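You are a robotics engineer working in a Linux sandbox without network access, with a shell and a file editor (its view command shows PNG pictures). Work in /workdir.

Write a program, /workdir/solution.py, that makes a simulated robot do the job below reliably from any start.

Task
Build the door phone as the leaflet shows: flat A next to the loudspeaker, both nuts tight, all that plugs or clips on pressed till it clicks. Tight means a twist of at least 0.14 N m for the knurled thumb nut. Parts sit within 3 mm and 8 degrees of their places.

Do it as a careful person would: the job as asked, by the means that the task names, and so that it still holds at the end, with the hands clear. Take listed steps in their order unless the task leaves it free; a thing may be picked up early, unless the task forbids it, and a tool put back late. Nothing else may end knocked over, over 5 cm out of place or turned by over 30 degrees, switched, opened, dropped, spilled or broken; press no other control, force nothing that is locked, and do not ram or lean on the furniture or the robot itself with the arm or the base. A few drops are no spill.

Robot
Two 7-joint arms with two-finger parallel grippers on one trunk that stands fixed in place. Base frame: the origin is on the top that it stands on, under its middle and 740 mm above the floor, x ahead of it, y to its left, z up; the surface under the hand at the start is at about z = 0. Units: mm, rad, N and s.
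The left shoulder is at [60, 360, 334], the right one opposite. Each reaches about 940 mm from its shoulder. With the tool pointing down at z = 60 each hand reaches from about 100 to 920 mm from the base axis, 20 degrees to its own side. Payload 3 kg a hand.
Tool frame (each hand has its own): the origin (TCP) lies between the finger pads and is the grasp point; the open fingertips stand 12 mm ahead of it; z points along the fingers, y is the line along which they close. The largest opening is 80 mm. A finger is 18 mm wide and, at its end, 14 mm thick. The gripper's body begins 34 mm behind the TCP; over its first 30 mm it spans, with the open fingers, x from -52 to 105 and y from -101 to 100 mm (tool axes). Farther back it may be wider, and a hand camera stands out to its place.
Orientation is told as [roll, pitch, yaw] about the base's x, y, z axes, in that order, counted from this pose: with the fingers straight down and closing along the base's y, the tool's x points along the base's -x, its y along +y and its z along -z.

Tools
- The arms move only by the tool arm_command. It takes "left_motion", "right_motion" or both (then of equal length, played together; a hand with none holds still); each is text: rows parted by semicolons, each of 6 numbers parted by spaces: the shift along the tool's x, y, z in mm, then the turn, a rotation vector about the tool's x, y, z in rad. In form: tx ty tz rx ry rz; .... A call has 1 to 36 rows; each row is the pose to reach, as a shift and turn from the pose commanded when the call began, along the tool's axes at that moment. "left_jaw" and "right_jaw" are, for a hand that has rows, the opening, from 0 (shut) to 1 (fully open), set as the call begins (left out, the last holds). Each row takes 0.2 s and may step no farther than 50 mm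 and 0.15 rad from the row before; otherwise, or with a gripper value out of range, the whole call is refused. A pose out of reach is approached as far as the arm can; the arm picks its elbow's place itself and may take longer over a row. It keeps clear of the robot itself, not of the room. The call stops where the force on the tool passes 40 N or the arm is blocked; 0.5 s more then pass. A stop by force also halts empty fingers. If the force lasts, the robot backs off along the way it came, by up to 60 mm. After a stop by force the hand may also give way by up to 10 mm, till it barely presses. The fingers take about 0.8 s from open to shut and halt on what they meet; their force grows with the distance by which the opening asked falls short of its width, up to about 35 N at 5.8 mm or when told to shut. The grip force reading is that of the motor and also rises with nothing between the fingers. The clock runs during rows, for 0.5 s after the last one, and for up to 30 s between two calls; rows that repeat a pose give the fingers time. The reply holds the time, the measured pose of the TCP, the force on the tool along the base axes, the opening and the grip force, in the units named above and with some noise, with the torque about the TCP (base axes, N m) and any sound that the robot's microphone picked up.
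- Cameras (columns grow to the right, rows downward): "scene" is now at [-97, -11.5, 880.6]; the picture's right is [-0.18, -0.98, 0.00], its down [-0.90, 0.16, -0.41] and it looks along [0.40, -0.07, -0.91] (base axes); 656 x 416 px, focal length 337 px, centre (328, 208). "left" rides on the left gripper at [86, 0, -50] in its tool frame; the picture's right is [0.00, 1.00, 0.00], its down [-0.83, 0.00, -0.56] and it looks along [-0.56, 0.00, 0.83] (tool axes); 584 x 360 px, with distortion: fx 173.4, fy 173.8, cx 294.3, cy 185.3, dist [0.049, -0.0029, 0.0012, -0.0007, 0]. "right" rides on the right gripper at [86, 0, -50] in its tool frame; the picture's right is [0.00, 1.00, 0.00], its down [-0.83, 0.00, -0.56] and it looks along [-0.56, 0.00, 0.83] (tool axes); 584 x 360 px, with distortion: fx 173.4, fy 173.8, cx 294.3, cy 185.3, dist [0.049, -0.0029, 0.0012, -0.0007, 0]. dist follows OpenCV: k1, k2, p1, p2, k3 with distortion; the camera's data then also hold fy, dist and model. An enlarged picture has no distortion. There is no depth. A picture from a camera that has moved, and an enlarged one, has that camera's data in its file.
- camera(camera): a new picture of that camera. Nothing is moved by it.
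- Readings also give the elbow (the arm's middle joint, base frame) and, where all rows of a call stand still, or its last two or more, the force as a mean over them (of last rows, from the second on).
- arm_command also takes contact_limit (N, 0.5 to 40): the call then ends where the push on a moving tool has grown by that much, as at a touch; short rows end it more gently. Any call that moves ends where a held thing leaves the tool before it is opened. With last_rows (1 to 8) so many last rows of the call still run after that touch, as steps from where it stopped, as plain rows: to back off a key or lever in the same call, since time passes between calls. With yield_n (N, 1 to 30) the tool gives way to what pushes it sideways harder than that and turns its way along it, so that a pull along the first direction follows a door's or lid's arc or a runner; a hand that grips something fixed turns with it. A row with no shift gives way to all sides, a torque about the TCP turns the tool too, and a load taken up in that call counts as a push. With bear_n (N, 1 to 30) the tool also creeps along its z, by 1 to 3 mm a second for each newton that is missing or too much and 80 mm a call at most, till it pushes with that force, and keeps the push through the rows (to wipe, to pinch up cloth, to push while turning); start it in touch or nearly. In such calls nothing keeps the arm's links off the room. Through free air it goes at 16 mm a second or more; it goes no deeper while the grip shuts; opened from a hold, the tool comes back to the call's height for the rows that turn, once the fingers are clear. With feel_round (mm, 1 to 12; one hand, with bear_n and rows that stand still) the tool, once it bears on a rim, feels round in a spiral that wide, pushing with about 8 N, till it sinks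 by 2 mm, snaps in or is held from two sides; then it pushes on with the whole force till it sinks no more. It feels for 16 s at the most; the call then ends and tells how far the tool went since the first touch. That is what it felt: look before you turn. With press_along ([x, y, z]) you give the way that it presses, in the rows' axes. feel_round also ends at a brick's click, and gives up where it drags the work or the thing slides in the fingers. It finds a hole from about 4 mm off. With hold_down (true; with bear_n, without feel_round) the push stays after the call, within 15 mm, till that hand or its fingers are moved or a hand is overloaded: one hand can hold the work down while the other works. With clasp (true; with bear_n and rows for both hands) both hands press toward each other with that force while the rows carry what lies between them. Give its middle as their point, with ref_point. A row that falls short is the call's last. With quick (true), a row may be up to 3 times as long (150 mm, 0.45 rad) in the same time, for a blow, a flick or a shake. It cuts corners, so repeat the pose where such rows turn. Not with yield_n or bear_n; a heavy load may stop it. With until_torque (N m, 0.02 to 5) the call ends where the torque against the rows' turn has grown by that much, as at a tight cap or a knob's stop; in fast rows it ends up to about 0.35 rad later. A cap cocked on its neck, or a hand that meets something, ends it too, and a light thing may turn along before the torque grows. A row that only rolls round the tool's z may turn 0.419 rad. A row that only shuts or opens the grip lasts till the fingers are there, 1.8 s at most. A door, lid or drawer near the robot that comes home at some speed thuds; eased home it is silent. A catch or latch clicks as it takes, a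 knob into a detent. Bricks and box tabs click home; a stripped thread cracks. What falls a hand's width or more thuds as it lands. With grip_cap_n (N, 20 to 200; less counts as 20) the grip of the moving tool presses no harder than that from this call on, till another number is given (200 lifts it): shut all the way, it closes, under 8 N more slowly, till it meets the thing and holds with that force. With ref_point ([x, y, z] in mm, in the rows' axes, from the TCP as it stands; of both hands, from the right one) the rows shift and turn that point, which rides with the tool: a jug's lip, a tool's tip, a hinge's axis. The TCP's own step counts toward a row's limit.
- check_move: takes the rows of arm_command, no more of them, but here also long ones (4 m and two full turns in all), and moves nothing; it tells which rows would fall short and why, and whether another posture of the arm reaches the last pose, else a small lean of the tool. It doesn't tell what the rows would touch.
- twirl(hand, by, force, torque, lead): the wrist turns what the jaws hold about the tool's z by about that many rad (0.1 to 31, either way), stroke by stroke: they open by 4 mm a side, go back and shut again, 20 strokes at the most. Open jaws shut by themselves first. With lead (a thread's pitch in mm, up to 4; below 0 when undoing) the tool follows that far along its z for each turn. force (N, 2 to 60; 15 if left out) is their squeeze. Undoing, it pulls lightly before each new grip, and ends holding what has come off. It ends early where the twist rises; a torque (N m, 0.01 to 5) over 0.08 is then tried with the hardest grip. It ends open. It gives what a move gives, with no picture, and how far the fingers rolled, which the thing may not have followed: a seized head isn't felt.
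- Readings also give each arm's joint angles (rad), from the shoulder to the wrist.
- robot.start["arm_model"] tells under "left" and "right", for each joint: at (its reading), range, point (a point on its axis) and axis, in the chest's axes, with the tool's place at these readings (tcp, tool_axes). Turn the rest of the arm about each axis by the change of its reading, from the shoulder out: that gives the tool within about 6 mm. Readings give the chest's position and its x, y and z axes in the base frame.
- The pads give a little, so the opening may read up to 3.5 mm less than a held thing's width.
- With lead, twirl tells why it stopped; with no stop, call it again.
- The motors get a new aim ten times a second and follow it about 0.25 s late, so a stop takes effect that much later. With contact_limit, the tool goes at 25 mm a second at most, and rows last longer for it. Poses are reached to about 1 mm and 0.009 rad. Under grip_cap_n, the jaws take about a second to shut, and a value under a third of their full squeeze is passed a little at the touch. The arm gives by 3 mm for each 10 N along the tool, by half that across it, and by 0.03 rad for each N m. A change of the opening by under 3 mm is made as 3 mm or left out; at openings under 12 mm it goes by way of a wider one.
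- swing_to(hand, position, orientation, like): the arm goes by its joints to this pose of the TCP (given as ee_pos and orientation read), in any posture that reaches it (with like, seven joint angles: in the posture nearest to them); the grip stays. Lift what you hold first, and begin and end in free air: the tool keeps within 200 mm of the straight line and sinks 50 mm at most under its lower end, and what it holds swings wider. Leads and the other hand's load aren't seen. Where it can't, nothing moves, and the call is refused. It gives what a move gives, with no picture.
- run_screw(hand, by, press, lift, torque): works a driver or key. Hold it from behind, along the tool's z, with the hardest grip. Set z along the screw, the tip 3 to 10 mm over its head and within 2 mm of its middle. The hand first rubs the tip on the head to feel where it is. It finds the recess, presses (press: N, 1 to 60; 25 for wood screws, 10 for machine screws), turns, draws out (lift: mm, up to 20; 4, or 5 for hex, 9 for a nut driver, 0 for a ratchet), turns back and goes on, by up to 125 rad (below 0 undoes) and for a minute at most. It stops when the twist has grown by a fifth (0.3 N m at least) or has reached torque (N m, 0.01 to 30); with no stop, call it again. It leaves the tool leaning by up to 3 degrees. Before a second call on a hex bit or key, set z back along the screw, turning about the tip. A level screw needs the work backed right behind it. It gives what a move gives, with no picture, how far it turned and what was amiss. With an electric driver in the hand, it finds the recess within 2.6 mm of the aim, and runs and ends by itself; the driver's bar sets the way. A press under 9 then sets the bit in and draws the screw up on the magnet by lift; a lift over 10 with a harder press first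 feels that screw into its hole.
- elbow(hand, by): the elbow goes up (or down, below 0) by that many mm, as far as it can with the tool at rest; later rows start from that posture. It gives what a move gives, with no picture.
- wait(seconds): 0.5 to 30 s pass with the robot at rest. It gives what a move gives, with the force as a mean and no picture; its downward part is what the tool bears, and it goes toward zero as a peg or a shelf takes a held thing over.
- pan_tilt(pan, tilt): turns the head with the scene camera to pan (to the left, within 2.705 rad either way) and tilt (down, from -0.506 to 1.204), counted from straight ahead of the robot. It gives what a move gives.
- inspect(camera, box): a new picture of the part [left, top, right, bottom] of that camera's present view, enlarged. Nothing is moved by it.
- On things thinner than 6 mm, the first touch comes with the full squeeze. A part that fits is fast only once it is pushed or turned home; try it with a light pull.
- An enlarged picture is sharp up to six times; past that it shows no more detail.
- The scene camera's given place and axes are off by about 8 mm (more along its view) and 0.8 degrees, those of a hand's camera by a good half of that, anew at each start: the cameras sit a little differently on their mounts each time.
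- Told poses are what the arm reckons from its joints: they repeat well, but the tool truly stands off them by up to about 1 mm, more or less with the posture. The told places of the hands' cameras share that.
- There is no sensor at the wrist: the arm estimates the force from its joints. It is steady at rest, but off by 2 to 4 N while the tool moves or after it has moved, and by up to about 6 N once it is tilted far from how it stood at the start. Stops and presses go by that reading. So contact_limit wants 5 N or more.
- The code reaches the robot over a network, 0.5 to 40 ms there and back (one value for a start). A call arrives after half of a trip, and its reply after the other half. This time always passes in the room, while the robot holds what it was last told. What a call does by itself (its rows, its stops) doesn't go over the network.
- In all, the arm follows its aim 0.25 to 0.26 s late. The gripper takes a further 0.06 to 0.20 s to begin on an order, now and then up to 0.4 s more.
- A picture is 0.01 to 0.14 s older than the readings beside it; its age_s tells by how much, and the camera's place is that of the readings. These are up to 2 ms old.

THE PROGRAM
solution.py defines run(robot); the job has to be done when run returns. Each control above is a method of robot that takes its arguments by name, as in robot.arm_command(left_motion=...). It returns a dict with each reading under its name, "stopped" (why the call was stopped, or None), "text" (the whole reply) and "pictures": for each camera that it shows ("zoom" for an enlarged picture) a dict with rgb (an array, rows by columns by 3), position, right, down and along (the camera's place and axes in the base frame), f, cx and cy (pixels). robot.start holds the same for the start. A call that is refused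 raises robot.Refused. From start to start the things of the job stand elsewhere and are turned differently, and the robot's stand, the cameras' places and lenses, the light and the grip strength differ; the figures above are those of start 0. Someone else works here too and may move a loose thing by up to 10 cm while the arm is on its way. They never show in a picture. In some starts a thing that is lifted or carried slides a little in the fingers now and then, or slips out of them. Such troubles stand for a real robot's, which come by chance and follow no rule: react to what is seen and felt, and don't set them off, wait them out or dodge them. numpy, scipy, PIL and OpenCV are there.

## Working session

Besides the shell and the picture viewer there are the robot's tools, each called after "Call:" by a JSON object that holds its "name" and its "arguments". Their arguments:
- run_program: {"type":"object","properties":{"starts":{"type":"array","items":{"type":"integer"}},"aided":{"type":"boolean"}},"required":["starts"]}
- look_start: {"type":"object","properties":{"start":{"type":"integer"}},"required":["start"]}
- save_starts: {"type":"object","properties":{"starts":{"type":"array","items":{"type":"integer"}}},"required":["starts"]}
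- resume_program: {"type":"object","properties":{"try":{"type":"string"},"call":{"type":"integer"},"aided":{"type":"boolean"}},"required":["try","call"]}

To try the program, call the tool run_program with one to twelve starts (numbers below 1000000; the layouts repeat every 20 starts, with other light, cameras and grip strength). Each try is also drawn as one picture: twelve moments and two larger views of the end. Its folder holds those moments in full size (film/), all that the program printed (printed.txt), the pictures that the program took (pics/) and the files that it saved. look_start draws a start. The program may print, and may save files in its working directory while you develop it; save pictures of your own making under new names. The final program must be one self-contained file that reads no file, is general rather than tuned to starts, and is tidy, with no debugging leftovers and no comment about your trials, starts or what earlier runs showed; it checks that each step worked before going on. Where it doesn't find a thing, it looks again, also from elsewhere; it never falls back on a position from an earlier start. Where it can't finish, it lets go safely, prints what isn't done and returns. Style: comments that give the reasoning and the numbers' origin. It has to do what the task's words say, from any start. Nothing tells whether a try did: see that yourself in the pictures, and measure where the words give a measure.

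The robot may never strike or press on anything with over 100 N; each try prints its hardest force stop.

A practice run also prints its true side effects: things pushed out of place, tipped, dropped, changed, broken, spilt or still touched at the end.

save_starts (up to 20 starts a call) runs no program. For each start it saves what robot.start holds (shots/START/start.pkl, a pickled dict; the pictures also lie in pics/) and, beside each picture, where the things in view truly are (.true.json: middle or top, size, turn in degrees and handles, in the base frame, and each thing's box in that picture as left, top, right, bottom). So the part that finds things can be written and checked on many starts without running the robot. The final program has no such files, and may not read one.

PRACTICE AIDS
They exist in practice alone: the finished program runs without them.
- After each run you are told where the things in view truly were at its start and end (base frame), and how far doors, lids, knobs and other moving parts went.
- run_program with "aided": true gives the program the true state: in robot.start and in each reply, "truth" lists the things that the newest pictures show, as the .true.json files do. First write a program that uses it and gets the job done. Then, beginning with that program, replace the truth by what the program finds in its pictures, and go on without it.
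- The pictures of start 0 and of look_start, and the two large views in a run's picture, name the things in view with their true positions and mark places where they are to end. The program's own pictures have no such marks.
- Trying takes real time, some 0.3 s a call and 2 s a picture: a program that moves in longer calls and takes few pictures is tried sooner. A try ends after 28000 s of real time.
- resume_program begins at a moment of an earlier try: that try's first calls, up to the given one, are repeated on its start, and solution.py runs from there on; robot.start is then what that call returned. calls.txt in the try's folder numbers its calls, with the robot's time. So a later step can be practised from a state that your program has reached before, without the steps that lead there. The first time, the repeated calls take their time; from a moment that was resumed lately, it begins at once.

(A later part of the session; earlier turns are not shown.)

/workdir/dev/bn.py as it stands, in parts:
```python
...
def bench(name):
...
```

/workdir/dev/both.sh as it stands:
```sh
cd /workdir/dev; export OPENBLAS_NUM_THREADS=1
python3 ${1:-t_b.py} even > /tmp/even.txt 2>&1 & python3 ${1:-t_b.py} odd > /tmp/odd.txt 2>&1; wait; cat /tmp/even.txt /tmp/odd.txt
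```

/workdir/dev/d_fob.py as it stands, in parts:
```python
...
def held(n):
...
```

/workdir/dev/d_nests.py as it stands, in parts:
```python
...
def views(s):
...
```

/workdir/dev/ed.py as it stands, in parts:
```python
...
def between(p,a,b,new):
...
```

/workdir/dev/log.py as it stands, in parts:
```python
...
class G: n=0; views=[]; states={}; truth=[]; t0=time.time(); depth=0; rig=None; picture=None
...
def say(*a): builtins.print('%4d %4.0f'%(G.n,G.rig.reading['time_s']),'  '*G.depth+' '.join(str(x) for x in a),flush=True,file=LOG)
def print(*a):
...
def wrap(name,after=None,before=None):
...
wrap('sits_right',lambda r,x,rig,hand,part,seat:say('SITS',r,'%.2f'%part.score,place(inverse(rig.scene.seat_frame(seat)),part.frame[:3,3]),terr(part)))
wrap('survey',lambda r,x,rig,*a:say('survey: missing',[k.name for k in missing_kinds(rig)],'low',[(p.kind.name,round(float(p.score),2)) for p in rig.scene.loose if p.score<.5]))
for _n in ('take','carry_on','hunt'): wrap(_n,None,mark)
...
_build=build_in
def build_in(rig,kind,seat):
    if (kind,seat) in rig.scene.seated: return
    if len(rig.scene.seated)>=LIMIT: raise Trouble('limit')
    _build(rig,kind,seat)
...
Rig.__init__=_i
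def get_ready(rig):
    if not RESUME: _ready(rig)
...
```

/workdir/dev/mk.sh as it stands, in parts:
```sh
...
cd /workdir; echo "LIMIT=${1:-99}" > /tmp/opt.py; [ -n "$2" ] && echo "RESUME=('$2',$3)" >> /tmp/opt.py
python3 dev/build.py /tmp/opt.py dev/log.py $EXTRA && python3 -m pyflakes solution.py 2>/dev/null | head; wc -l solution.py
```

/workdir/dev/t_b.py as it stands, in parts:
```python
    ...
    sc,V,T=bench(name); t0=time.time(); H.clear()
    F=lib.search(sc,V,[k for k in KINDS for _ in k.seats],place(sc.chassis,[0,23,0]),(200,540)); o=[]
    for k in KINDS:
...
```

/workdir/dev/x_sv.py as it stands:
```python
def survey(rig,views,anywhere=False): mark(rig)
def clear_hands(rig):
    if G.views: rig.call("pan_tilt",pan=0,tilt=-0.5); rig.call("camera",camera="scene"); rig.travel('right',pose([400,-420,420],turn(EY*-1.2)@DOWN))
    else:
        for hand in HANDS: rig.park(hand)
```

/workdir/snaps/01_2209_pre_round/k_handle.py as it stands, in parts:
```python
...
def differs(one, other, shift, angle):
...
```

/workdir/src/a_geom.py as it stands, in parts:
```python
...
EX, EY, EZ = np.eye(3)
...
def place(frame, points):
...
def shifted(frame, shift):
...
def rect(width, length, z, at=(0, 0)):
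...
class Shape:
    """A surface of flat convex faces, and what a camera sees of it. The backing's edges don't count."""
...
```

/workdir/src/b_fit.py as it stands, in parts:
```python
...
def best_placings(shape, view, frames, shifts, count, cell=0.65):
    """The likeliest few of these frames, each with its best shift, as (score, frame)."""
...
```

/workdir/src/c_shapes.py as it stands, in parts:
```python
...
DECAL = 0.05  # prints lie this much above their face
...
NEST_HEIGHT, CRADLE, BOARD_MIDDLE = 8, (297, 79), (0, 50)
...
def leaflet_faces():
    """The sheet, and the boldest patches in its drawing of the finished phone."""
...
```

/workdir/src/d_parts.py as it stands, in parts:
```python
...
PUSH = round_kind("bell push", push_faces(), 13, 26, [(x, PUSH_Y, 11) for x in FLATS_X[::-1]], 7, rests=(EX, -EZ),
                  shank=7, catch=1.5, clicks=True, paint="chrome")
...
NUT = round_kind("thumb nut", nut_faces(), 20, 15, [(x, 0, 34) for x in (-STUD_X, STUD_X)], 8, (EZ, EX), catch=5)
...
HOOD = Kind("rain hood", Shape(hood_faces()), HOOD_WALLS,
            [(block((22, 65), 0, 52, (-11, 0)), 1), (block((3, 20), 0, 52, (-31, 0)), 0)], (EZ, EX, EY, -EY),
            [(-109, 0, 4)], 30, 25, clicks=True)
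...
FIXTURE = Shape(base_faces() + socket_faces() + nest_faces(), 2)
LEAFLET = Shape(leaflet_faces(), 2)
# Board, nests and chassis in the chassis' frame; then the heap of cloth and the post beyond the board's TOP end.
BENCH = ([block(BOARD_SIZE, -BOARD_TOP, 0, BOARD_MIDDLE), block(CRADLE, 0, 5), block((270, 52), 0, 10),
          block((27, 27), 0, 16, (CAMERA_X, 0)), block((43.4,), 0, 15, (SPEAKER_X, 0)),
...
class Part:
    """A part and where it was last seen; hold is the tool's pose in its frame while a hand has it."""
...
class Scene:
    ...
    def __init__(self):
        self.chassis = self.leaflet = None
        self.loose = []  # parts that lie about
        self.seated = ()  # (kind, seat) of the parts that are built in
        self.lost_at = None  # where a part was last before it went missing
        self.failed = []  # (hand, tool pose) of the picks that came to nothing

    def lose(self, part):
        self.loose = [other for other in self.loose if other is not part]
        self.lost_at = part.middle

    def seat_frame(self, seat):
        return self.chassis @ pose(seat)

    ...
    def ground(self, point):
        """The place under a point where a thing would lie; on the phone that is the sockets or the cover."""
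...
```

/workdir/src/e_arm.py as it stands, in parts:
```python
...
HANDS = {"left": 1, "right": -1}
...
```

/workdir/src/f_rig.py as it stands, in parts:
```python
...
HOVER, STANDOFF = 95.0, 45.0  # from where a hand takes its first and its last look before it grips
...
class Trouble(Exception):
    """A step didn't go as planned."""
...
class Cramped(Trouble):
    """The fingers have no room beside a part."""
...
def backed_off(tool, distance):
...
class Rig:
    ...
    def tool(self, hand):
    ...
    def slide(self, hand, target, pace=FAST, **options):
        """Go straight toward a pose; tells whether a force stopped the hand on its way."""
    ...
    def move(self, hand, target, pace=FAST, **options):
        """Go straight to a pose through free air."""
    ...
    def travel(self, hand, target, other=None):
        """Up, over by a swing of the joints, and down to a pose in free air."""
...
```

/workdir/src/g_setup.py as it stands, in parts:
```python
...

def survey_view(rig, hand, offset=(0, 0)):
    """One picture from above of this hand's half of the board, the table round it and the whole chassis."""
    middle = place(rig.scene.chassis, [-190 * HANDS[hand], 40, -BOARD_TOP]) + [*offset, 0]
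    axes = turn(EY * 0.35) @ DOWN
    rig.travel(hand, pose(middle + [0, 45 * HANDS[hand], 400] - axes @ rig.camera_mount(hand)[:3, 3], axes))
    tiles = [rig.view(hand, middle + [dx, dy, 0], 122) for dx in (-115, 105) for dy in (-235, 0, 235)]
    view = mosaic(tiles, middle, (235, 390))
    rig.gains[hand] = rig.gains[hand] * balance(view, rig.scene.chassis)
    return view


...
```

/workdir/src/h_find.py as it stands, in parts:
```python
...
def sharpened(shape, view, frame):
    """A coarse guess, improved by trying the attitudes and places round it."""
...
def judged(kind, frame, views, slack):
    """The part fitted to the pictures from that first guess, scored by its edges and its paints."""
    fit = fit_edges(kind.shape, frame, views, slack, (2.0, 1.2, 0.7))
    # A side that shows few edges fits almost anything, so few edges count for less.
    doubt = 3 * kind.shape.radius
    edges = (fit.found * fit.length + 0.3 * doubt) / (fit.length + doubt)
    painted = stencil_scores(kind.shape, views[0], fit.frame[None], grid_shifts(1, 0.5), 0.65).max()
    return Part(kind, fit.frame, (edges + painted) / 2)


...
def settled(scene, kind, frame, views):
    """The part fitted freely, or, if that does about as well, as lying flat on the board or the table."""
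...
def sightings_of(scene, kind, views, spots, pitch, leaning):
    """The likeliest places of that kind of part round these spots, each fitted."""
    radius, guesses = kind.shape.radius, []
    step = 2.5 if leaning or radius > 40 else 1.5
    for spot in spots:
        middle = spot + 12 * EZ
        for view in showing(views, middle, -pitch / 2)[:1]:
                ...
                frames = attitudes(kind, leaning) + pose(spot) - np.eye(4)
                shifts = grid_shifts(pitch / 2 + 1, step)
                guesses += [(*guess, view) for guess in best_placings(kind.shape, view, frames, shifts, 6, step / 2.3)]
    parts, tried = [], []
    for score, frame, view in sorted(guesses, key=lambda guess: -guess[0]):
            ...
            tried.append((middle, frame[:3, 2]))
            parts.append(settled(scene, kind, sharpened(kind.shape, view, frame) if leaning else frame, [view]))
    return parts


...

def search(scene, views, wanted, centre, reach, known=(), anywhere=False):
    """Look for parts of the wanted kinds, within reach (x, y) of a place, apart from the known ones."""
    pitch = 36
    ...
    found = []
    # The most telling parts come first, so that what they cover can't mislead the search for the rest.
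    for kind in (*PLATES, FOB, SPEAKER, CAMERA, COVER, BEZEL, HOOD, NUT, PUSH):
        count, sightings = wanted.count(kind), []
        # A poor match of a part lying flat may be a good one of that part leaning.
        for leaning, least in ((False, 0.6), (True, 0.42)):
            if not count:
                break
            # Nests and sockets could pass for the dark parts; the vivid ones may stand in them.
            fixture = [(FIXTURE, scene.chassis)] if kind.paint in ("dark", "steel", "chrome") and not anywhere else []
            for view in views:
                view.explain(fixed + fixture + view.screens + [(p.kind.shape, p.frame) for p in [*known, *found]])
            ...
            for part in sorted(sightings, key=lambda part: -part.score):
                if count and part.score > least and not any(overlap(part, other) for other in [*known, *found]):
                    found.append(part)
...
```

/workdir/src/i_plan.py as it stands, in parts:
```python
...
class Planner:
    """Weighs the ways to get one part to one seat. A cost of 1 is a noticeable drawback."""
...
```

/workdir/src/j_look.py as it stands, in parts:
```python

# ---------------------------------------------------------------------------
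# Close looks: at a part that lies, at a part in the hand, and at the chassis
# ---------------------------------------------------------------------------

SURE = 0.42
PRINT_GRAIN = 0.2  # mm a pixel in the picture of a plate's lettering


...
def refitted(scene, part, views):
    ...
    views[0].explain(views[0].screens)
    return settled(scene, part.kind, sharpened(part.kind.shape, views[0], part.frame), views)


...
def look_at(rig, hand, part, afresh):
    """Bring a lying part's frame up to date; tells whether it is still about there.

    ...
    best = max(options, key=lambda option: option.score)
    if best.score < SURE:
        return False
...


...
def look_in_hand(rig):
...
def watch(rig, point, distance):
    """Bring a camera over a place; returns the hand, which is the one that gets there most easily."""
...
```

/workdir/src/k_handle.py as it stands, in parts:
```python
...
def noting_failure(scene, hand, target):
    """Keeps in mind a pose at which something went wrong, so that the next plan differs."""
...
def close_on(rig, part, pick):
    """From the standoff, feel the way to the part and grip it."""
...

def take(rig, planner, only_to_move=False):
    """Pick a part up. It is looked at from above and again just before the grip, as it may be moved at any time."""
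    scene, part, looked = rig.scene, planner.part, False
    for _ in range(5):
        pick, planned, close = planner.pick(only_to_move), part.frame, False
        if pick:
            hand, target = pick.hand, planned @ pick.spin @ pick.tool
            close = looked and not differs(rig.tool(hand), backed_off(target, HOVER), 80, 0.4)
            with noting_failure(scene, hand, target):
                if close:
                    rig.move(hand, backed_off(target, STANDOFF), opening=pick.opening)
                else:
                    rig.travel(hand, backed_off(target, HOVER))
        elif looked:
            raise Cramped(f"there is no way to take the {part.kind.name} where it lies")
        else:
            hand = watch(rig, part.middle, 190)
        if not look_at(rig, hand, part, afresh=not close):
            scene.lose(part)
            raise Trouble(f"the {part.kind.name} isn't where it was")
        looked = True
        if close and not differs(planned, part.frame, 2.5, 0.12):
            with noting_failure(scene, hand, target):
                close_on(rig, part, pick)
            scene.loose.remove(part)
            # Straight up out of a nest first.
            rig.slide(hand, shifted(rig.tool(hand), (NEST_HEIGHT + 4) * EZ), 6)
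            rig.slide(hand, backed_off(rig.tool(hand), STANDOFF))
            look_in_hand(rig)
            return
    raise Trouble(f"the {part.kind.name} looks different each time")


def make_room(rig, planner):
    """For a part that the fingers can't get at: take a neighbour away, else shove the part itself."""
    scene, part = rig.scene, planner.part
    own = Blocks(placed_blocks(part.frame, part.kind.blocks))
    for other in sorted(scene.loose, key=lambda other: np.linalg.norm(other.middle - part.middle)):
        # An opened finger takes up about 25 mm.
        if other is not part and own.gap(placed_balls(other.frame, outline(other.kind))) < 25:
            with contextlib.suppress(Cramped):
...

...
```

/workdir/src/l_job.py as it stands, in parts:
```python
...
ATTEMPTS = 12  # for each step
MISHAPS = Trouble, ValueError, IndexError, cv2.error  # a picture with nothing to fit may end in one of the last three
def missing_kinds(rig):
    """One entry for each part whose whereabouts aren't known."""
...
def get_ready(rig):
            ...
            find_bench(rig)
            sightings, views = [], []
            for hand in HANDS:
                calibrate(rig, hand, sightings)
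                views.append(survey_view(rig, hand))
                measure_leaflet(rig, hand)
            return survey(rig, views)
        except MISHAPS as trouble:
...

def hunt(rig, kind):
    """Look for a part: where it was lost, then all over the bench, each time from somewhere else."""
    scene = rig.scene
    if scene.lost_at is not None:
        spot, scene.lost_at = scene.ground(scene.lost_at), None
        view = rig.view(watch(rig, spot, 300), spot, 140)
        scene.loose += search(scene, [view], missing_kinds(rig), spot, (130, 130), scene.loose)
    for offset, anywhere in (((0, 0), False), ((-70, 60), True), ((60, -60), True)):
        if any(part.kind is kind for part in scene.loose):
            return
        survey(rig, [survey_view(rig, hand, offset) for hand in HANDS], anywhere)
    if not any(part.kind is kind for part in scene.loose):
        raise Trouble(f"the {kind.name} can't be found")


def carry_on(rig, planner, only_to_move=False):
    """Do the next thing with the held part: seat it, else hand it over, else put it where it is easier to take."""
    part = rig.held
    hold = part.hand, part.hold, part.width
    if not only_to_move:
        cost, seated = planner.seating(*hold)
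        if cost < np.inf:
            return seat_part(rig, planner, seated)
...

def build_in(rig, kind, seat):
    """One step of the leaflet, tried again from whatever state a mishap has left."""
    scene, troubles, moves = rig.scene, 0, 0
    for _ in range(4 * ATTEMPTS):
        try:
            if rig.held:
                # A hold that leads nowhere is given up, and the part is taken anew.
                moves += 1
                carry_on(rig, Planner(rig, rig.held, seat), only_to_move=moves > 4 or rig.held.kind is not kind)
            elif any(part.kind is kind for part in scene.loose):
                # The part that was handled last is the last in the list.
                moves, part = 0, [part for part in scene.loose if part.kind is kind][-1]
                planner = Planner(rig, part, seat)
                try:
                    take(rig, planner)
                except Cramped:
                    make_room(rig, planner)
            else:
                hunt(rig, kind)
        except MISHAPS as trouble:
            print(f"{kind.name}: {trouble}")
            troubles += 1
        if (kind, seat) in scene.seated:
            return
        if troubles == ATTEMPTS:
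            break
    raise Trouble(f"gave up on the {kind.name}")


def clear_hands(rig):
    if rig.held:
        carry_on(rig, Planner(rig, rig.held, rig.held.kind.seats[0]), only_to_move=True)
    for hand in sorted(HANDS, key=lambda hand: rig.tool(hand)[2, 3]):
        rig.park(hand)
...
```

```bash
cd /workdir; bash dev/e.sh <<'EOF'
sub('src/j_look.py',('''    return settled(scene, part.kind, sharpened(part.kind.shape, views[0], part.frame), views)
''','''    starts = part.frame, sharpened(part.kind.shape, views[0], part.frame)
    return max((settled(scene, part.kind, start, views) for start in starts), key=lambda fitted: fitted.score)
'''))
sub('src/h_find.py',('''    return Part(kind, fit.frame, (edges + painted) / 2)''','''    return Part(kind, fit.frame, 0.65 * edges + 0.35 * painted)'''),
('BEZEL, HOOD, NUT, PUSH)','BEZEL, NUT, HOOD, PUSH)'),
('''            # Nests and sockets could pass for the dark parts; the vivid ones may stand in them.
            fixture = [(FIXTURE, scene.chassis)] if kind.paint in ("dark", "steel", "chrome") and not anywhere else []
''','''            # Nests, sockets and print could pass for the colourless parts; the vivid ones may stand in nests.
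            plain = kind.paint in ("dark", "steel", "chrome") and not anywhere
            fixture = [(FIXTURE, scene.chassis), (CAPTION, scene.chassis)] * plain
'''))
sub('src/d_parts.py',('LEAFLET = Shape(leaflet_faces(), 2)\n','LEAFLET = Shape(leaflet_faces(), 2)\nCAPTION = Shape([(rect(144, 7, DECAL, (0, -70.5)), "white")], 2)  # the line of print on the board\n'))
EOF
cd dev; time bash both.sh t_look.py; time K="HOOD PUSH" bash both.sh t9.py
```

```text
029_start0; modu 0.71; loud 0.65; read 0.80; A 0.67; B 0.70
029_start5; modu 0.69; loud 0.61; read 0.76; A 0.67; B 0.73; C 0.66; push 0.56 0.58 0.58 0.58 0.60 0.64 0.62 0.65; cove 0.70; nut 0.72; beze 0.71
032_start0; modu 0.71; loud 0.65; read 0.79; A 0.68; B 0.74; C 0.67; push 0.56 0.57 0.63 0.57 0.63 0.56 0.55 0.50 0.56; cove 0.72; nut 0.71; beze 0.70; hood 0.58
032_start2; modu 0.70; loud 0.73; read 0.79; A 0.72; B 0.77; C 0.66; push 0.49 0.54 0.62 0.69 0.62 0.63; cove 0.73; nut 0.68; beze 0.72; hood 0.50 0.55
034_start43; modu 0.72; loud 0.77; read 0.74; A 0.70; B 0.71; C 0.65; push 0.54 0.62 0.55 0.55 0.58 0.60 0.54 0.52 0.59 0.58; cove 0.70; nut 0.73; beze 0.72; hood 0.57 0.61
034_start49; modu 0.70; loud 0.73; read 0.81; A 0.69; B 0.74; C 0.63 0.62 0.57 0.57(d3); push 0.57 0.55 0.57 0.53 0.56 0.55 0.55 0.54; cove 0.70; nut 0.66
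034_start7; modu 0.63; loud 0.62; read 0.80; A 0.66; B 0.68; C 0.61 0.54; push 0.50 0.59 0.53 0.51 0.57 0.61 0.53 0.48 0.55 0.53; cove 0.69; nut 0.75; beze 0.67 0.70(d3) X0.05 0.71 0.70; hood 0.54 0.60
029_start1; modu 0.71; loud 0.60; read 0.78; A 0.71; B 0.73; C 0.64; push 0.62 0.63 0.58 0.58 0.60 0.57 0.60 0.62; cove 0.70; nut 0.63
029_start8; modu 0.72; loud 0.69 0.57; read 0.71; A 0.71; B 0.68; C 0.66; push 0.50 0.54 0.50 0.45 0.56 0.57 0.50 0.47 0.52 0.56; cove 0.72; nut 0.62; beze 0.65
032_start1; modu 0.72; loud 0.61; read 0.80; A 0.72; B 0.74; C 0.66; push 0.64 0.63 0.65 0.65 0.57 0.56 0.57 0.55 0.60 0.64; cove 0.70; nut 0.68; beze 0.71; hood 0.52 0.55
032_start8; modu 0.73; loud 0.71 0.56(d4) X0.04 0.69 0.65; read 0.70; A 0.70; B 0.64; C 0.67; push 0.49 0.54 0.52 0.46 0.56 0.57 0.51 0.49 0.52 0.56; cove 0.71; nut 0.64; beze 0.76; hood 0.63
034_start46; modu 0.64; loud 0.66; read 0.81; A 0.72; B 0.69; C 0.63; push X0.23 0.61 0.60 0.53 0.55 0.67 0.70 0.66 0.64 0.53 0.55 0.23(d26) X0.39 X0.38 X0.35 0.28(d26) X0.37 0.20(d22)
034_start50; modu 0.65 X0.12 0.75 0.75; loud 0.71; read 0.80; A 0.61; B 0.70; C 0.65; push X0.27 0.55 0.53 0.57 0.54 X0.34 X0.32 X0.35 0.27(d27)
0 hood 0.59 ;; push 0.54 0.55 0.63T | 0.35@120,184
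2 hood 0.60 ;; push 0.54 0.61 0.65 | 0.40@-193,184
44 hood 0.48 | 0.32@-314,149 ;; push 0.52 0.54 0.59 | 0.33@101,186
49 hood 0.40 | 0.30@-395,102 ;; push 0.50 0.51 0.54 | 0.35@42,185
50 hood 0.59 | 0.30@-274,102 ;; push 0.40T 0.48T 0.58 | 0.35@-98,-91
52 hood 0.48 ;; push 0.54 0.58 0.69 | 0.32@-149,-89
54 hood 0.39(d9) | 0.31@197,217 ;; push 0.51T 0.53 0.58
56 hood 0.46 ;; push 0.56 0.57 0.65T | 0.35@55,184
58 hood 0.51 ;; push 0.47T 0.56 0.56
66 hood 0.56 | 0.32@-333,153 ;; push 0.46T(d5) 0.49 0.55 | 0.39@-293,-92
7 hood 0.54 ;; push 0.50 0.54 0.56 | 0.35@-49,-108
o3 hood 0.58 ;; push 0.55 0.59 0.61 | 0.39@-211,-91
o12 hood 0.56 | 0.34@-371,110 ;; push 0.51 0.54 0.69 | 0.34@-196,221
o16 hood 0.49 ;; push 0.53 0.55T 0.57 | 0.36@60,184
o21 hood 0.42(d11)L ;; push 0.57 0.57 0.62T | 0.37@-215,221
o28 hood 0.45 | 0.32@-288,218 ;; push 0.53 0.58 0.61T | 0.31@96,192
o37 hood 0.68 | 0.34@-281,219 ;; push 0.54 0.59 0.60T
1 hood 0.52(d6)L ;; push 0.55 0.55 0.63T | 0.34@124,185
43 hood 0.57 ;; push 0.48 0.58 0.60 | 0.38@-211,-91
46 hood 0.59 | 0.34@-335,154 ;; push 0.50 0.51T 0.57 | 0.36@-118,-111
5 hood 0.58 | 0.30@-287,172 ;; push 0.56 0.59 0.66T | 0.39@-61,-105
51 hood 0.49 ;; push 0.41 0.51 0.51 | 0.33@146,195
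53 hood 0.50 ;; push 0.55 0.57 0.58 | 0.34@-236,-106
55 hood 0.60 ;; push 0.54 0.56L 0.61 | 0.34@-173,-86
57 hood 0.68 ;; push 0.55 0.58T 0.62 | 0.33@-256,193
59 hood 0.52 ;; push 0.56 0.59T 0.61 | 0.35@121,185
69 hood 0.37(d5) ;; push 0.44 0.50 0.51 | 0.35@15,187
8 hood 0.52 | 0.31@-291,217 ;; push 0.54 0.55T 0.58
o10 hood 0.63 | 0.31@-275,102 ;; push 0.41T 0.52T 0.59 | 0.42@-63,-107
o13 hood 0.55 ;; push 0.53 0.56 0.58 | 0.45@-224,-107
o17 hood 0.65 | 0.35@-279,221 ;; push 0.52T 0.53 0.61 | 0.32@-214,220
o23 hood 0.63 ;; push 0.50 0.58 0.61 | 0.42@-211,-87
o32 hood 0.58 | 0.35@-166,215 ;; push 0.48 0.48 0.63 | 0.38@-148,-93
real	0m45.909s
user	1m21.967s
sys	0m0.671s

real	4m27.675s
user	7m46.471s
sys	0m2.465s
```

```bash
cd /workdir
bash dev/e.sh <<'EOF'
sub('src/j_look.py',('if best.score < SURE:','if best.score < LIKELY:'),('SURE = 0.42\n',''))
sub('src/h_find.py',
('''# ---------------------------------------------------------------------------


def grounded(''','''# ---------------------------------------------------------------------------

# Scores of a match. From near, a part gets 0.45 and more; from afar, a faint one 0.37; chance gives up to 0.4.
CERTAIN, LIKELY, FAINT, POSSIBLE = 0.6, 0.42, 0.36, 0.3


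def grounded('''),
('''                guesses += [(*guess, view) for guess in best_placings(kind.shape, view, frames, shifts, 6, step / 2.3)]
''','''                guesses += [(score - scene.distrust(kind, frame), frame, view)
                            for score, frame in best_placings(kind.shape, view, frames, shifts, 6, step / 2.3)]
'''),
('''if leaning else frame, [view]))
''','''if leaning else frame, [view]))
            parts[-1].score -= scene.distrust(kind, parts[-1].frame)
'''),
('''def search(scene, views, wanted, centre, reach, known=(), anywhere=False):
    """Look for parts of the wanted kinds, within reach (x, y) of a place, apart from the known ones."""''',
'''def search(scene, views, wanted, centre, reach, known, least=LIKELY, anywhere=False):
    """Look for parts of the wanted kinds, within reach (x, y) of a place, apart from the known ones."""'''),
('for leaning, least in ((False, 0.6), (True, 0.42)):','for leaning, enough in ((False, CERTAIN), (True, least)):'),
('part.score > least and','part.score > enough and'))
sub('src/d_parts.py',
('''        self.failed = []  # (hand, tool pose) of the picks that came to nothing
''','''        self.failed = []  # (hand, tool pose) of the picks that came to nothing
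        self.mistaken = []  # parts that weren't there when a hand came for them
        self.standpoints = itertools.cycle(((0, 0), (-70, 60), (60, -60)))  # so that each survey sees it differently
'''),
('''    def seat_frame(self, seat):''','''    def distrust(self, kind, frame):
        """What to take off the score of a match, if the hand has come there in vain before."""
        middle = place(frame, kind.shape.middle)
        return 0.1 * sum(part.kind is kind and np.linalg.norm(part.middle - middle) < 15 for part in self.mistaken)

    def seat_frame(self, seat):'''))
sub('src/g_setup.py',('def survey_view(rig, hand, offset=(0, 0)):','def survey_view(rig, hand, offset):'))
between('src/k_handle.py','def take(rig','def make_room','''def take(rig, planner, only_to_move=False):
    """Pick a part up. It is looked at from above and again just before the grip, as it may be moved at any time."""
    scene, part, looked = rig.scene, planner.part, False
    for _ in range(5):
        pick, planned, close = planner.pick(only_to_move), part.frame, False
        if pick:
            hand, target = pick.hand, planned @ pick.spin @ pick.tool
            close = looked and not differs(rig.tool(hand), backed_off(target, HOVER), 80, 0.4)
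            with noting_failure(scene, hand, target):
                if close:
                    rig.move(hand, backed_off(target, STANDOFF), opening=pick.opening)
                else:
                    rig.travel(hand, backed_off(target, HOVER))
        elif looked:
            raise Cramped(f"there is no way to take the {part.kind.name} where it lies")
        else:
            hand = watch(rig, part.middle, 190)
            target = rig.tool(hand)
        try:
            if not look_at(rig, hand, part, afresh=not close):
                raise Trouble(f"the {part.kind.name} isn't where it was")
            if close and not differs(planned, part.frame, 2.5, 0.12):
                close_on(rig, part, pick)
                break
        except Trouble:
            scene.failed.append((hand, target))
            scene.mistaken.append(part)
            scene.lose(part)
            raise
        looked = True
    else:
        raise Trouble(f"the {part.kind.name} looks different each time")
    scene.loose.remove(part)
    # Straight up out of a nest first.
    rig.slide(hand, shifted(rig.tool(hand), (NEST_HEIGHT + 4) * EZ), 6)
    rig.slide(hand, backed_off(rig.tool(hand), STANDOFF))
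    look_in_hand(rig)


''')
between('src/l_job.py','def survey(rig','def get_ready','''def survey(scene, views, wanted, least=FAINT, anywhere=False):
    scene.loose += search(scene, views, wanted, place(scene.chassis, [0, 23, 0]), (200, 540), scene.loose, least, anywhere)


''')
sub('src/l_job.py',('''            sightings, views = [], []
''','''            sightings, views, offset = [], [], next(rig.scene.standpoints)
'''),('survey_view(rig, hand))','survey_view(rig, hand, offset))'),('return survey(rig, views)','return survey(rig.scene, views, missing_kinds(rig))'))
between('src/l_job.py','def hunt(rig','def carry_on','''def hunt(rig, kind):
    """Look for a part: where it was lost, else all over the bench."""
    scene = rig.scene
    if scene.lost_at is not None:
        spot, scene.lost_at = scene.ground(scene.lost_at), None
        view = rig.view(watch(rig, spot, 300), spot, 140)
        scene.loose += search(scene, [view], missing_kinds(rig), spot, (130, 130), scene.loose)
    if scene.lying(kind):
        return
    offset = next(scene.standpoints)
    views = [survey_view(rig, hand, offset) for hand in HANDS]
    # A doubtful match may be sitting on the part that is missing.
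    scene.loose = [part for part in scene.loose if part.score > 0.5]
    survey(scene, views, missing_kinds(rig))
    if not scene.lying(kind):
        # It may have fallen on the phone. The best match anywhere will do, as a close look comes next.
        survey(scene, views, [kind], POSSIBLE, anywhere=True)
    if not scene.lying(kind):
        raise Trouble(f"the {kind.name} can't be found")


''')
between('src/l_job.py','def build_in(rig','def clear_hands','''def build_in(rig, kind, seat):
    """One step of the leaflet, tried again from whatever state a mishap has left."""
    scene, troubles, moves, stale = rig.scene, 0, 0, 0
    for _ in range(4 * ATTEMPTS):
        stale += 1
        try:
            if rig.held:
                # A hold that leads nowhere is given up, and the part is taken anew.
                moves += 1
                carry_on(rig, Planner(rig, rig.held, seat), only_to_move=moves > 4 or rig.held.kind is not kind)
            elif stale > 12:
                # A step takes five turns at most if all goes well: things aren't as they are believed to be.
                scene.loose, scene.lost_at, stale = [], None, 0
            elif scene.lying(kind):
                # The part that was handled last is the last in the list.
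                moves, planner = 0, Planner(rig, scene.lying(kind)[-1], seat)
                try:
                    take(rig, planner)
                except Cramped:
                    make_room(rig, planner)
            else:
                hunt(rig, kind)
        except MISHAPS as trouble:
            print(f"{kind.name}: {trouble}")
            troubles += 1
        if (kind, seat) in scene.seated:
            return
        if troubles == ATTEMPTS:
            break
    raise Trouble(f"gave up on the {kind.name}")


''')
sub('src/d_parts.py',('''    def lose(self, part):''','''    def lying(self, kind):
        return [part for part in self.loose if part.kind is kind]

    def lose(self, part):'''))
sub('dev/log.py',("wrap('survey',lambda r,x,rig,*a:say('survey: missing',[k.name for k in missing_kinds(rig)],'low',[(p.kind.name,round(float(p.score),2)) for p in rig.scene.loose if p.score<.5]))",
"wrap('survey',lambda r,x,sc,*a,**k:say('survey: missing',[k.name for k in missing_kinds(G.rig)],'low',[(p.kind.name,round(float(p.score),2)) for p in sc.loose if p.score<.5]))"))
sub('dev/t_b.py',("(200,540)); o=[]","(200,540),[],FAINT); o=[]"))
EOF
cat src/i_plan.py; sed -n 80,120p dev/log.py; cat dev/x_sv.py
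```

```text
# ---------------------------------------------------------------------------
# Planning: how to take a part so that it can go where it belongs
# ---------------------------------------------------------------------------

SPINS = np.array([pose(axes=axes) for axes in about(2, np.arange(24) * np.pi / 12)])
STEEPEST = np.radians(50)  # lean of the hand; beyond it the gripper's body comes down on the table
LEAST_GAP = 1.2  # mm; the arm and the pictures are good to about 1 mm together
LET_GO = 4.0  # mm by which the jaws open to let go; smaller changes aren't made exactly
NO_WAY = np.inf, None


@functools.lru_cache(maxsize=None)
def holds(kind):
    """The ways to hold a part, as arrays: the tool in the part's frame, the width, and how poor the hold is.

    A round part's holds may be spun about its axis; they are listed once.
    """
    tools, widths, costs = [], [], []
    sides, depths = np.array(list(itertools.product((0, -3, 3, -6, 6, -8, 8, -10, 10, -11.5, 11.5),
                                                    (6, 7, 8, 8.5, 9.5, 11, 12.5, 14.5, 17, 24)))).T
    for number, ((frame, size, is_round), axis) in enumerate(kind.grips):
        half, by_wall = np.divide(size, 2), is_round and axis == 1
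        # A round wall needs 2.5 mm of pad on either side of the line that it touches.
        half[0] = 2.5 if by_wall else half[0]
        face = np.array(list(itertools.product(*([0] if k == axis else np.arange(0.25 - extent, extent, 0.5)
                                                 for k, extent in enumerate(half)))))
        if is_round and not by_wall:
            face = face[np.hypot(face[:, 0], face[:, 1]) < half[0]]
        for closing in np.eye(3)[axis] * ([[1]] if by_wall and not kind.symmetry else [[1], [-1]]):
            for angle in np.arange(1 if is_round and not by_wall else 24) * np.pi / 12:
                axes = frame_along(turn(closing * angle) @ np.eye(3)[axis - 1], closing)
                x, _, z = (face @ axes).T
                tips = z.min() + depths
                touched = (np.abs(x - sides[:, None]) < 9) & (z < tips[:, None]) & (z > tips[:, None] - 18)
                area = touched.sum(1) / 4
                if by_wall:
                    lines = touched.reshape(len(tips), 10, -1).sum(2) / 2
                    area = np.where(lines.min(1) >= 3, 7 * lines.mean(1), 0)
                for k in np.flatnonzero(area >= 40):
                    tools.append(frame @ pose(axes @ [sides[k], 0, tips[k] - FINGERTIP], axes))
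                    widths.append(size[axis])
                    costs.append(3 * shortfall(area[k], 100 if by_wall else 160) + 0.04 * abs(sides[k]) + 0.15 * number)
    tools, widths, costs = np.array(tools), np.array(widths, float), np.array(costs)
    # The fingers may touch nothing of the part but the faces that they take.
    own, deeper = Blocks(kind.blocks), tools @ pose(EZ)
    free = ((own.gap(placed_balls(deeper, finger_balls(widths + 1)), 2) > 0.4)
            & (own.gap(placed_balls(deeper, GRIPPER_BODY), 2) > 1))
    return tools[free], widths[free], costs[free]


def outline(kind):
    return as_balls(kind.shape.points[::len(kind.shape.points) // 40])


def lean(tools):
    return np.arccos(np.clip(-tools[..., 2, 2], -1, 1))


def spins(kind):
    return SPINS if kind.symmetry == 0 else SPINS[:1]


def spun_toward(kind, frame, direction):
    """A round part's frame, spun so that its x comes nearest to that direction."""
    x, y, _ = direction @ frame[:3, :3]
    return frame @ pose(axes=about(2, np.arctan2(y, x))) if kind.symmetry == 0 else frame


def cheapest(costs, finish, patience=400, floor=0.1):
    """The best (total, result) of finish(k) -> (more cost, result), tried in the order of the costs.

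    floor is about the least that finish adds.
    """
    best = NO_WAY
    for k in np.argsort(costs)[:patience]:
        if costs[k] >= best[0] - floor:
            break
        more, result = finish(k)
        best = min(best, (costs[k] + more, result), key=lambda option: option[0])
    return best


def remembered(method):
    """Keeps a planner's answers, for poses that agree to a few millimetres and degrees."""
    @functools.wraps(method)
    def lookup(self, *arguments):
        key = (method, *(tuple(np.round(a[:3] * [9, 9, 9, 0.07] + 0.13).ravel()) if isinstance(a, np.ndarray) else a
                         for a in arguments))
        if key not in self.answers:
            self.answers[key] = method(self, *arguments)
        return self.answers[key]
    return lookup


@dataclass
class Pick:
    """A way to take a part. tool and hold are the hand's pose in the part's frame, before and after the jaws shut.

    spin is the turn of a round part's frame about its axis that they go with.
    """

    hand: str
    spin: np.ndarray
    tool: np.ndarray
    hold: np.ndarray
    width: float
    opening: float


class Planner:
    """Weighs the ways to get one part to one seat. A cost of 1 is a noticeable drawback."""

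    def __init__(self, rig, part, seat):
        self.rig, self.scene, self.part, self.kind, self.seat = rig, rig.scene, part, part.kind, seat
        self.room = Blocks(self.scene.blocks(without=part))
        self.answers = {}

    @remembered
    def reach(self, hand, tool):
        """The cost of swinging to above a pose and coming down to it."""
        above, joints = self.rig.posture(hand, raised(tool, SWING_HEIGHT), self.room)
        if above == np.inf:
            return above
        below, lower = self.rig.posture(hand, tool, self.room, joints)
        return 0.3 * above + 0.7 * below if below < np.inf and abs(lower[6] - joints[6]) < 1.2 else np.inf

    def crowding(self, tools, openings, least=LEAST_GAP):
        """The cost of how near the gripper comes to things, for many poses at once."""
        gaps = self.room.gap(placed_balls(tools, GRIPPER_BODY), 10) - 2
        for opening in openings:
            near = gaps >= least
            if near.any():
                fingers = finger_balls(np.broadcast_to(opening, len(tools))[near])
                gaps[near] = np.minimum(gaps[near], self.room.gap(placed_balls(tools[near], fingers), 5))
        return np.where(gaps >= least, 1.5 * shortfall(gaps, 4.5), np.inf)

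    def placing(self, hand, hold, width, frames, costs=0.0):
        """(cost, frame) of the best of these frames to put the part in."""
        tools = frames @ hold
        costs = costs + np.where(lean(tools) < STEEPEST, 3 * lean(tools) ** 2, np.inf)
        upright = np.isfinite(costs)
        if upright.any():
            # The margin is there for the error of a grip; a hold that has been measured needs less.
            least = LEAST_GAP / 3 if hold is self.part.hold else LEAST_GAP
            costs[upright] += self.crowding(tools[upright], (width, width + LET_GO), least)
        return cheapest(costs, lambda k: (self.reach(hand, tools[k]), frames[k]), 60)

    def seating(self, hand, hold, width, frame=None):
        # A nut is turned about the tool's own axis.
        if self.kind is NUT and (lean(hold) > 0.06 or np.hypot(*hold[:2, 3]) > 1.5):
            return NO_WAY
        frames = self.scene.seat_frame(self.seat) @ spins(self.kind) if frame is None else frame[None]
        return self.placing(hand, hold, width, frames)

    def clutter(self):
        """All that stands on the table and the board."""
        return Blocks([b for b in self.scene.blocks(without=self.part)[1:] if b[1][:2] != BOARD_SIZE])

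    def free_places(self):
        """Frames in which the part lies flat on the board, and costs for little room and odd attitudes."""
        frames, costs = [], []
        for (number, up), yaw in itertools.product(rests_of(self.kind), np.arange(8) * np.pi / 4):
            flat = grounded(self.kind, turn(EZ * yaw) @ shortest_turn(up, EZ))
            # Best is the turn that it has in the phone; a part that lies is best taken with its top away from the robot.
            askew = angle_between(flat[:3, 1 if up[2] else 2], EY)
            for x, y in itertools.product(np.arange(-300, 301, 30), (-62, 30, 70, 100, 130)):
                frames.append(self.scene.chassis @ shifted(flat, [x, y, 0]))
                costs.append(3 * (number > 0) + 0.6 * askew + abs(x) / 400)
        frames = np.array(frames)
        outlines = placed_balls(frames, outline(self.kind))
        gaps = self.clutter.gap(outlines)
        gaps[~self.scene.level(outlines[..., :3]).all(1) | (gaps < 6)] = -np.inf
        # Where it lies now it has just proved awkward.
        stays = np.linalg.norm(frames[:, :2, 3] - self.part.frame[:2, 3], axis=1) < 40
        costs = costs + 3 * shortfall(gaps, 45) + stays
        return frames[np.isfinite(costs)], costs[np.isfinite(costs)]

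    def setting_down(self, hand, hold, width):
        frames, costs = self.free_places
        frames = frames @ inverse(spun_toward(self.kind, np.eye(4), -hold[:3, 2]))
        best = np.argsort(costs + 3 * lean(frames @ hold) ** 2 + 99 * (lean(frames @ hold) > STEEPEST))[:150]
        return self.placing(hand, hold, width, frames[best], costs[best])

    def shoving(self):
        """(cost, (hand, tool, shift)) for sliding the part to a roomier place with the shut fingers."""
        part, options = self.part, []
        points, own = placed_balls(part.frame, outline(self.kind)), Blocks(placed_blocks(part.frame, self.kind.blocks))
        for yaw, length in itertools.product(np.arange(12) * np.pi / 6, (25, 50)):
            way = turn(EZ * yaw) @ EX
            # Lifted by 3 mm, the part is clear of what it lies on.
            path = points + as_balls(np.outer([0.3, 0.6, 1], length * way) + 3 * EZ)[:, None]
            if self.room.gap(path).min() < 0.5:
                continue
            cost = (3 * shortfall(self.clutter.gap(path[-1]), 45)
                    + np.linalg.norm(part.middle + length * way - self.scene.chassis[:3, 3]) / 60)
            behind = part.middle + way * ((points[:, :3] - part.middle) @ way).min()
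            for spin, tilt, back, height in itertools.product(
                    np.arange(4) * np.pi / 2, (0 * EZ, *(turn(EZ * k * np.pi / 2) @ EX * 0.5 for k in range(4))),
                    (13, 19), (3, 8, 13)):
                axes = turn(tilt) @ turn(EZ * (yaw + spin)) @ DOWN
                tip = np.r_[(behind - back * way)[:2], points[:, 2].min() + height]
                tool = pose(tip - FINGERTIP * axes[:, 2], axes)
                if height < np.ptp(points[:, 2]) - 3 and own.gap(placed_balls(tool, finger_balls(0))) > 2:
                    options.append((cost + height / 8 + np.linalg.norm(tilt), tool, length * way))
        if not options:
            return NO_WAY
        costs, tools, shifts = map(np.array, zip(*options))
        costs += sum(self.crowding(tools + np.array([pose(share * shift) for shift in shifts]) - np.eye(4), (0,))
                     for share in (0, 0.5, 1))
        moves = [(hand, tool, shift) for hand in HANDS for tool, shift in zip(tools, shifts)]
        return cheapest(np.concatenate([costs + self.setbacks(hand, tools) for hand in HANDS]),
                        lambda k: (self.reach(*moves[k][:2]), moves[k]), len(moves))

    @functools.lru_cache(maxsize=2)
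    def seatable(self, hand):
        """Straight holds that this hand can seat the part with: tools, widths and costs."""
        tools, widths, costs = holds(self.kind)
        straight = np.flatnonzero((lean(tools) < 0.1) & (np.abs(tools[:, :2, 3]).max(1) < 7))
        costs = np.array([costs[k] + self.seating(hand, tools[k], widths[k])[0] for k in straight])
        good, turns = straight[np.isfinite(costs)], spins(self.kind)[::3]
        return ((turns[:, None] @ tools[good]).reshape(-1, 4, 4), np.tile(widths[good], len(turns)),
                np.tile(costs[np.isfinite(costs)], len(turns)))

    @remembered
    def meeting(self, giver, offset):
        """(cost, the giver's pose) for a hand-over; offset is the taker's pose in the giver's frame."""
        # Both hands come from above and from their own sides, as far as the angle between them lets them.
        apart = unit(EZ - offset[:3, 2])
        below = unit(EZ + offset[:3, 2] + 0.01 * unit(np.cross(apart, EX + 0.3 * EY)))
        own, across = frame_along(below, apart), frame_along(-EZ, -HANDS[giver] * EY)
        options = [(0.8 * np.abs(turns).sum() + z / 200, pose(place(self.scene.chassis, [x, 30, z]),
                    turn(EZ * turns[0]) @ turn(EY * turns[1]) @ turn(EX * turns[2]) @ across @ own.T))
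                   for turns in itertools.product((0, -0.5, 0.5), (0, -0.5, 0.5, -1.2, 1.2), (0, -0.3, 0.3))
                   for x in (-90, 0, 90) for z in (150, 240)]
        return cheapest(np.array([cost for cost, _ in options]),
                        lambda k: (self.pair_cost(giver, options[k][1], options[k][1] @ offset), options[k][1]), 90, 1.0)

    def pair_cost(self, giver, giving, taking):
        tools = np.array([giving, backed_off(giving, HOVER), taking, backed_off(taking, HOVER)])
        if self.room.gap(placed_balls(tools, GRIPPER_BODY)).min() < 30:
            return np.inf
        first, joints = self.rig.posture(giver, giving, self.room)
        if first == np.inf:
            return first
        # The grippers are checked against each other more finely; here only the arm behind the giver counts.
        arm = obstacle(giver, joints)[:-len(GRIPPER_BODY) - 2]
        return first + max(best_posture(OTHER[giver], tool, self.room, arm)[0] for tool in tools[2:])

    def takers(self, giver, hold, width):
        """The other hand's holds that leave the giver room: costs, picks, and the taker's poses in the giver's frame."""
        taker, least = OTHER[giver], 1.0 if hold is self.part.hold else 2.0
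        tools, widths, costs = self.seatable(taker)
        offsets, gaps = inverse(hold) @ tools, np.full(len(tools), np.inf)
        fingers = Blocks(finger_blocks(width) + finger_blocks(width + 2 * LET_GO))
        # Fingers against fingers, the taker's body against the giver's fingers, and all of it against the giver's body.
        for gap in (lambda k: fingers.gap(placed_balls(offsets[k], finger_balls(widths[k])), 6),
                    lambda k: fingers.gap(placed_balls(offsets[k], finger_balls(widths[k] + 10)), 6),
                    lambda k: fingers.gap(placed_balls(offsets[k], GRIPPER_BODY)) - 8,
                    lambda k: ball_gap(placed_balls(offsets[k], finger_balls(widths[k] + 10)[:, ::8]), GRIPPER_BODY) - 8,
                    lambda k: ball_gap(placed_balls(offsets[k], GRIPPER_BODY), GRIPPER_BODY) - 8):
            left = np.flatnonzero(gaps >= least)
            if len(left):
                gaps[left] = np.minimum(gaps[left], gap(left))
        picks = [Pick(taker, np.eye(4), tool, tool, width, width + 10) for tool, width in zip(tools, widths)]
        return costs + np.where(gaps >= least, 2 * shortfall(gaps, 5), np.inf), picks, offsets

    def handing(self, giver, hold, width):
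        """(cost, the giver's pose) for passing the part to the other hand."""
        costs, _, offsets = self.takers(giver, hold, width)
        return cheapest(costs, lambda k: self.meeting(giver, offsets[k]), 10, 2.2)

    def taking(self, giver, hold, width, giving):
        """(cost, the other hand's pick) with the giver at that pose."""
        costs, picks, offsets = self.takers(giver, hold, width)
        return cheapest(costs, lambda k: (self.pair_cost(giver, giving, giving @ offsets[k]), picks[k]), 40)

    def picks(self):
        """Every way to take the part where it lies, the arms aside: costs and (hold's number, spin, tool, opening)."""
        kind, frame = self.kind, self.part.frame
        tools, widths, costs = holds(kind)
        # Spun so that a round part that lies has holds that close level.
        up = EZ if abs(frame[2, 2]) < 0.99 else self.scene.chassis[:3, 0]
        turns = inverse(frame) @ spun_toward(kind, frame, up) @ spins(kind)
        spin, index = np.nonzero(lean(frame @ turns[:, None] @ tools) < STEEPEST)
        frames, widths = frame @ turns[spin], widths[index]
        costs = costs[index] + 2 * lean(frames @ tools[index]) ** 2
        all_costs, options = [], []
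        # The jaws square a part that they meet 5 degrees askew, which may gain room beside the leaflet.
        for roll, spare, drawback in ((0, 12, 0), (0, 7, 0.3), (0, 4.5, 0.9), (-0.09, 9, 1), (0.09, 9, 1)):
            rolled, openings = tools[index] @ pose(axes=turn(EX * roll)), np.minimum(widths + spare, FULL_OPENING)
            for batch in np.array_split(np.arange(len(index)), len(index) // 400 + 1):
                if len(batch):
                    crowding = self.crowding(frames[batch] @ rolled[batch], (openings[batch], widths[batch]))
                    for k, cost in zip(batch[np.isfinite(crowding)], crowding[np.isfinite(crowding)]):
                        all_costs.append(costs[k] + cost + drawback)
                        options.append((index[k], turns[spin[k]], rolled[k], openings[k]))
        return np.array(all_costs), options

    def setbacks(self, hand, tools):
        """The cost of being like picks that failed: within about 25 mm and 25 degrees, the more so with the same hand."""
        return sum((1 + (hand == other)) * np.exp(-(((tools - failed)[:, :3] / [0.6, 0.6, 0.6, 25]) ** 2).sum((1, 2)))
                   for other, failed in self.scene.failed)

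    @remembered
    def onward(self, way, hand, index):
        """The cost of going on in that way with one of the listed holds."""
        tools, widths, _ = holds(self.kind)
        return way(hand, tools[index], widths[index])[0]

    def pick(self, only_to_move=False):
        """The best pick: one that can be seated at once, else one to hand over, else one to put it elsewhere."""
        self.room = Blocks(self.scene.blocks(without=self.part))
        costs, options = self.picks()
        if not options:
            return None
        listed, widths, _ = holds(self.kind)
        tools = self.part.frame @ np.array([spin @ tool for _, spin, tool, _ in options])
        # A hand that is there already saves a swing, the more so if it needn't turn.
        near = {hand: np.linalg.norm(self.rig.tool(hand)[:3, 3] - self.part.middle) < 220 for hand in HANDS}
        turns = {hand: np.linalg.norm(tools[:, :3, :3] - self.rig.tool(hand)[:3, :3], axis=(1, 2)) for hand in HANDS}
        costs = np.concatenate([costs + (0.15 * turns[hand] if near[hand] else 0.6) + self.setbacks(hand, tools)
                                for hand in HANDS])
        best = NO_WAY
        ways = (self.seating, 0, 0.2), (self.handing, 1, 3.5), (self.setting_down, 8, 0.6)
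        for way, extra, floor in ways[2 * only_to_move:]:
            def finish(k):
                hand, (index, spin, tool, opening) = list(HANDS)[k // len(options)], options[k % len(options)]
                # Holds from above are seated, holds from the side or from below handed over.
                if way == (self.seating if lean(listed[index]) > STEEPEST else self.handing):
                    return NO_WAY
                cost = self.reach(hand, tools[k % len(options)])
                cost += self.onward(way, hand, index) if cost < np.inf else 0
                return cost, Pick(hand, spin, tool, listed[index], widths[index], opening)
            if best[0] > extra + floor:
                best = min(best, cheapest(costs + extra, finish, len(costs), floor), key=lambda option: option[0])
        return best[1]
_init=Rig.__init__; _ready=get_ready
def _i(self,robot,scene):
    G.rig=self
    if not RESUME: return _init(self,robot,scene)
    D=pickle.load(open('/workdir/runs/%s/log.pkl'%RESUME[0],'rb')); G.n=RESUME[1]
    self.robot,self.scene,self.reading,self.held,self.clicks=robot,scene,robot.start,None,0
    self.lenses,self.told_mounts=D['lenses'],D['told']; restore(self,D['states'][RESUME[1]])
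Rig.__init__=_i
def get_ready(rig):
    if not RESUME: _ready(rig)
_run=run
def run(robot):
    try: _run(robot)
    finally:
        pickle.dump(dict(views=G.views,states=G.states,lenses=G.rig.lenses,told=G.rig.told_mounts),open('log.pkl','wb')); say('end (%ds)'%(time.time()-G.t0))
def survey(rig,views,anywhere=False): mark(rig)
def clear_hands(rig):
    if G.views: rig.call("pan_tilt",pan=0,tilt=-0.5); rig.call("camera",camera="scene"); rig.travel('right',pose([400,-420,420],turn(EY*-1.2)@DOWN))
    else:
        for hand in HANDS: rig.park(hand)
```

```bash
cd /workdir/dev; time timeout 570 bash both.sh
```

```text
0 28s loud 0.77(t9/0) | false cove 0.56 cove 0.54
2 24s  | false cove 0.55 cove 0.51
44 25s push 0.52 hood 0.48 | false cove 0.55 cove 0.55
49 25s push 0.51 push 0.50 hood 0.40 | false cove 0.55 cove 0.55
50 27s modu 0.55(d7) A 0.60(d4) push 0.48 push 0.40 | false cove 0.55 cove 0.53
52 27s beze 0.71(d4) hood 0.48 | false cove 0.54 cove 0.53
54 24s loud 0.79(t8/0) push 0.51 hood 0.39(d9)(t10/0) | false cove 0.56 cove 0.55
56 27s hood 0.46 | false cove 0.56 cove 0.55
58 26s push 0.47 hood 0.51 | false cove 0.56 cove 0.54
66 26s push 0.49 push 0.46(d5) | false cove 0.55 cove 0.55
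7 24s push 0.50 | false cove 0.56 cove 0.55
o3 37s nut 0.62(t26/0) | false cove 0.50 cove 0.49
o12 37s push 0.51 beze 0.73(d5) | false cove 0.52 cove 0.52
o16 23s hood 0.49 | false cove 0.53 cove 0.53
o21 19s hood 0.42(d11) | false cove 0.56 cove 0.56
o28 22s hood 0.45 | false cove 0.55 cove 0.55
o37 12s  | false cove 0.56 cove 0.55
MB 351
1 28s loud 0.80(t8/0) hood 0.52(d6) | false cove 0.56 cove 0.56
43 27s read 0.59(d5) push 0.48 | false cove 0.56 cove 0.55
46 28s loud 0.78(t10/0) push 0.51 push 0.50 | false cove 0.56 cove 0.54
5 27s loud 0.81(t8/0) | false cove 0.56 cove 0.55
51 23s push 0.51 push 0.51 push 0.41 hood 0.49 | false cove 0.55 cove 0.53
53 24s modu 0.65(d5) hood 0.50 | false cove 0.56 cove 0.55
55 13s loud 0.81(t8/0) push 0.56(t89/81) | false cove 0.55 cove 0.55
57 15s  | false cove 0.55 cove 0.54
59 26s hood 0.52 | false cove 0.55 cove 0.55
69 28s push 0.51 push 0.50 push 0.44 hood 0.37(d5) | false cove 0.54 cove 0.53
8 22s loud 0.80(t8/0) B 0.56(d9)(t20/90) beze 0.67(t179/0) | false cove 0.56 cove 0.53
o10 25s modu 0.59(d7) push 0.41 | false cove 0.51 cove 0.51
o13 33s  | false cove 0.48 cove 0.43
o17 13s push 0.52 | false cove 0.49 cove 0.46
o23 15s read 0.62(d6) push 0.50 | false cove 0.56 cove 0.54
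o32 27s push 0.48 push 0.48 beze 0.69(d8) | false cove 0.55 beze 0.54
MB 351
real	7m31.828s
user	13m50.290s
sys	0m4.429s
```

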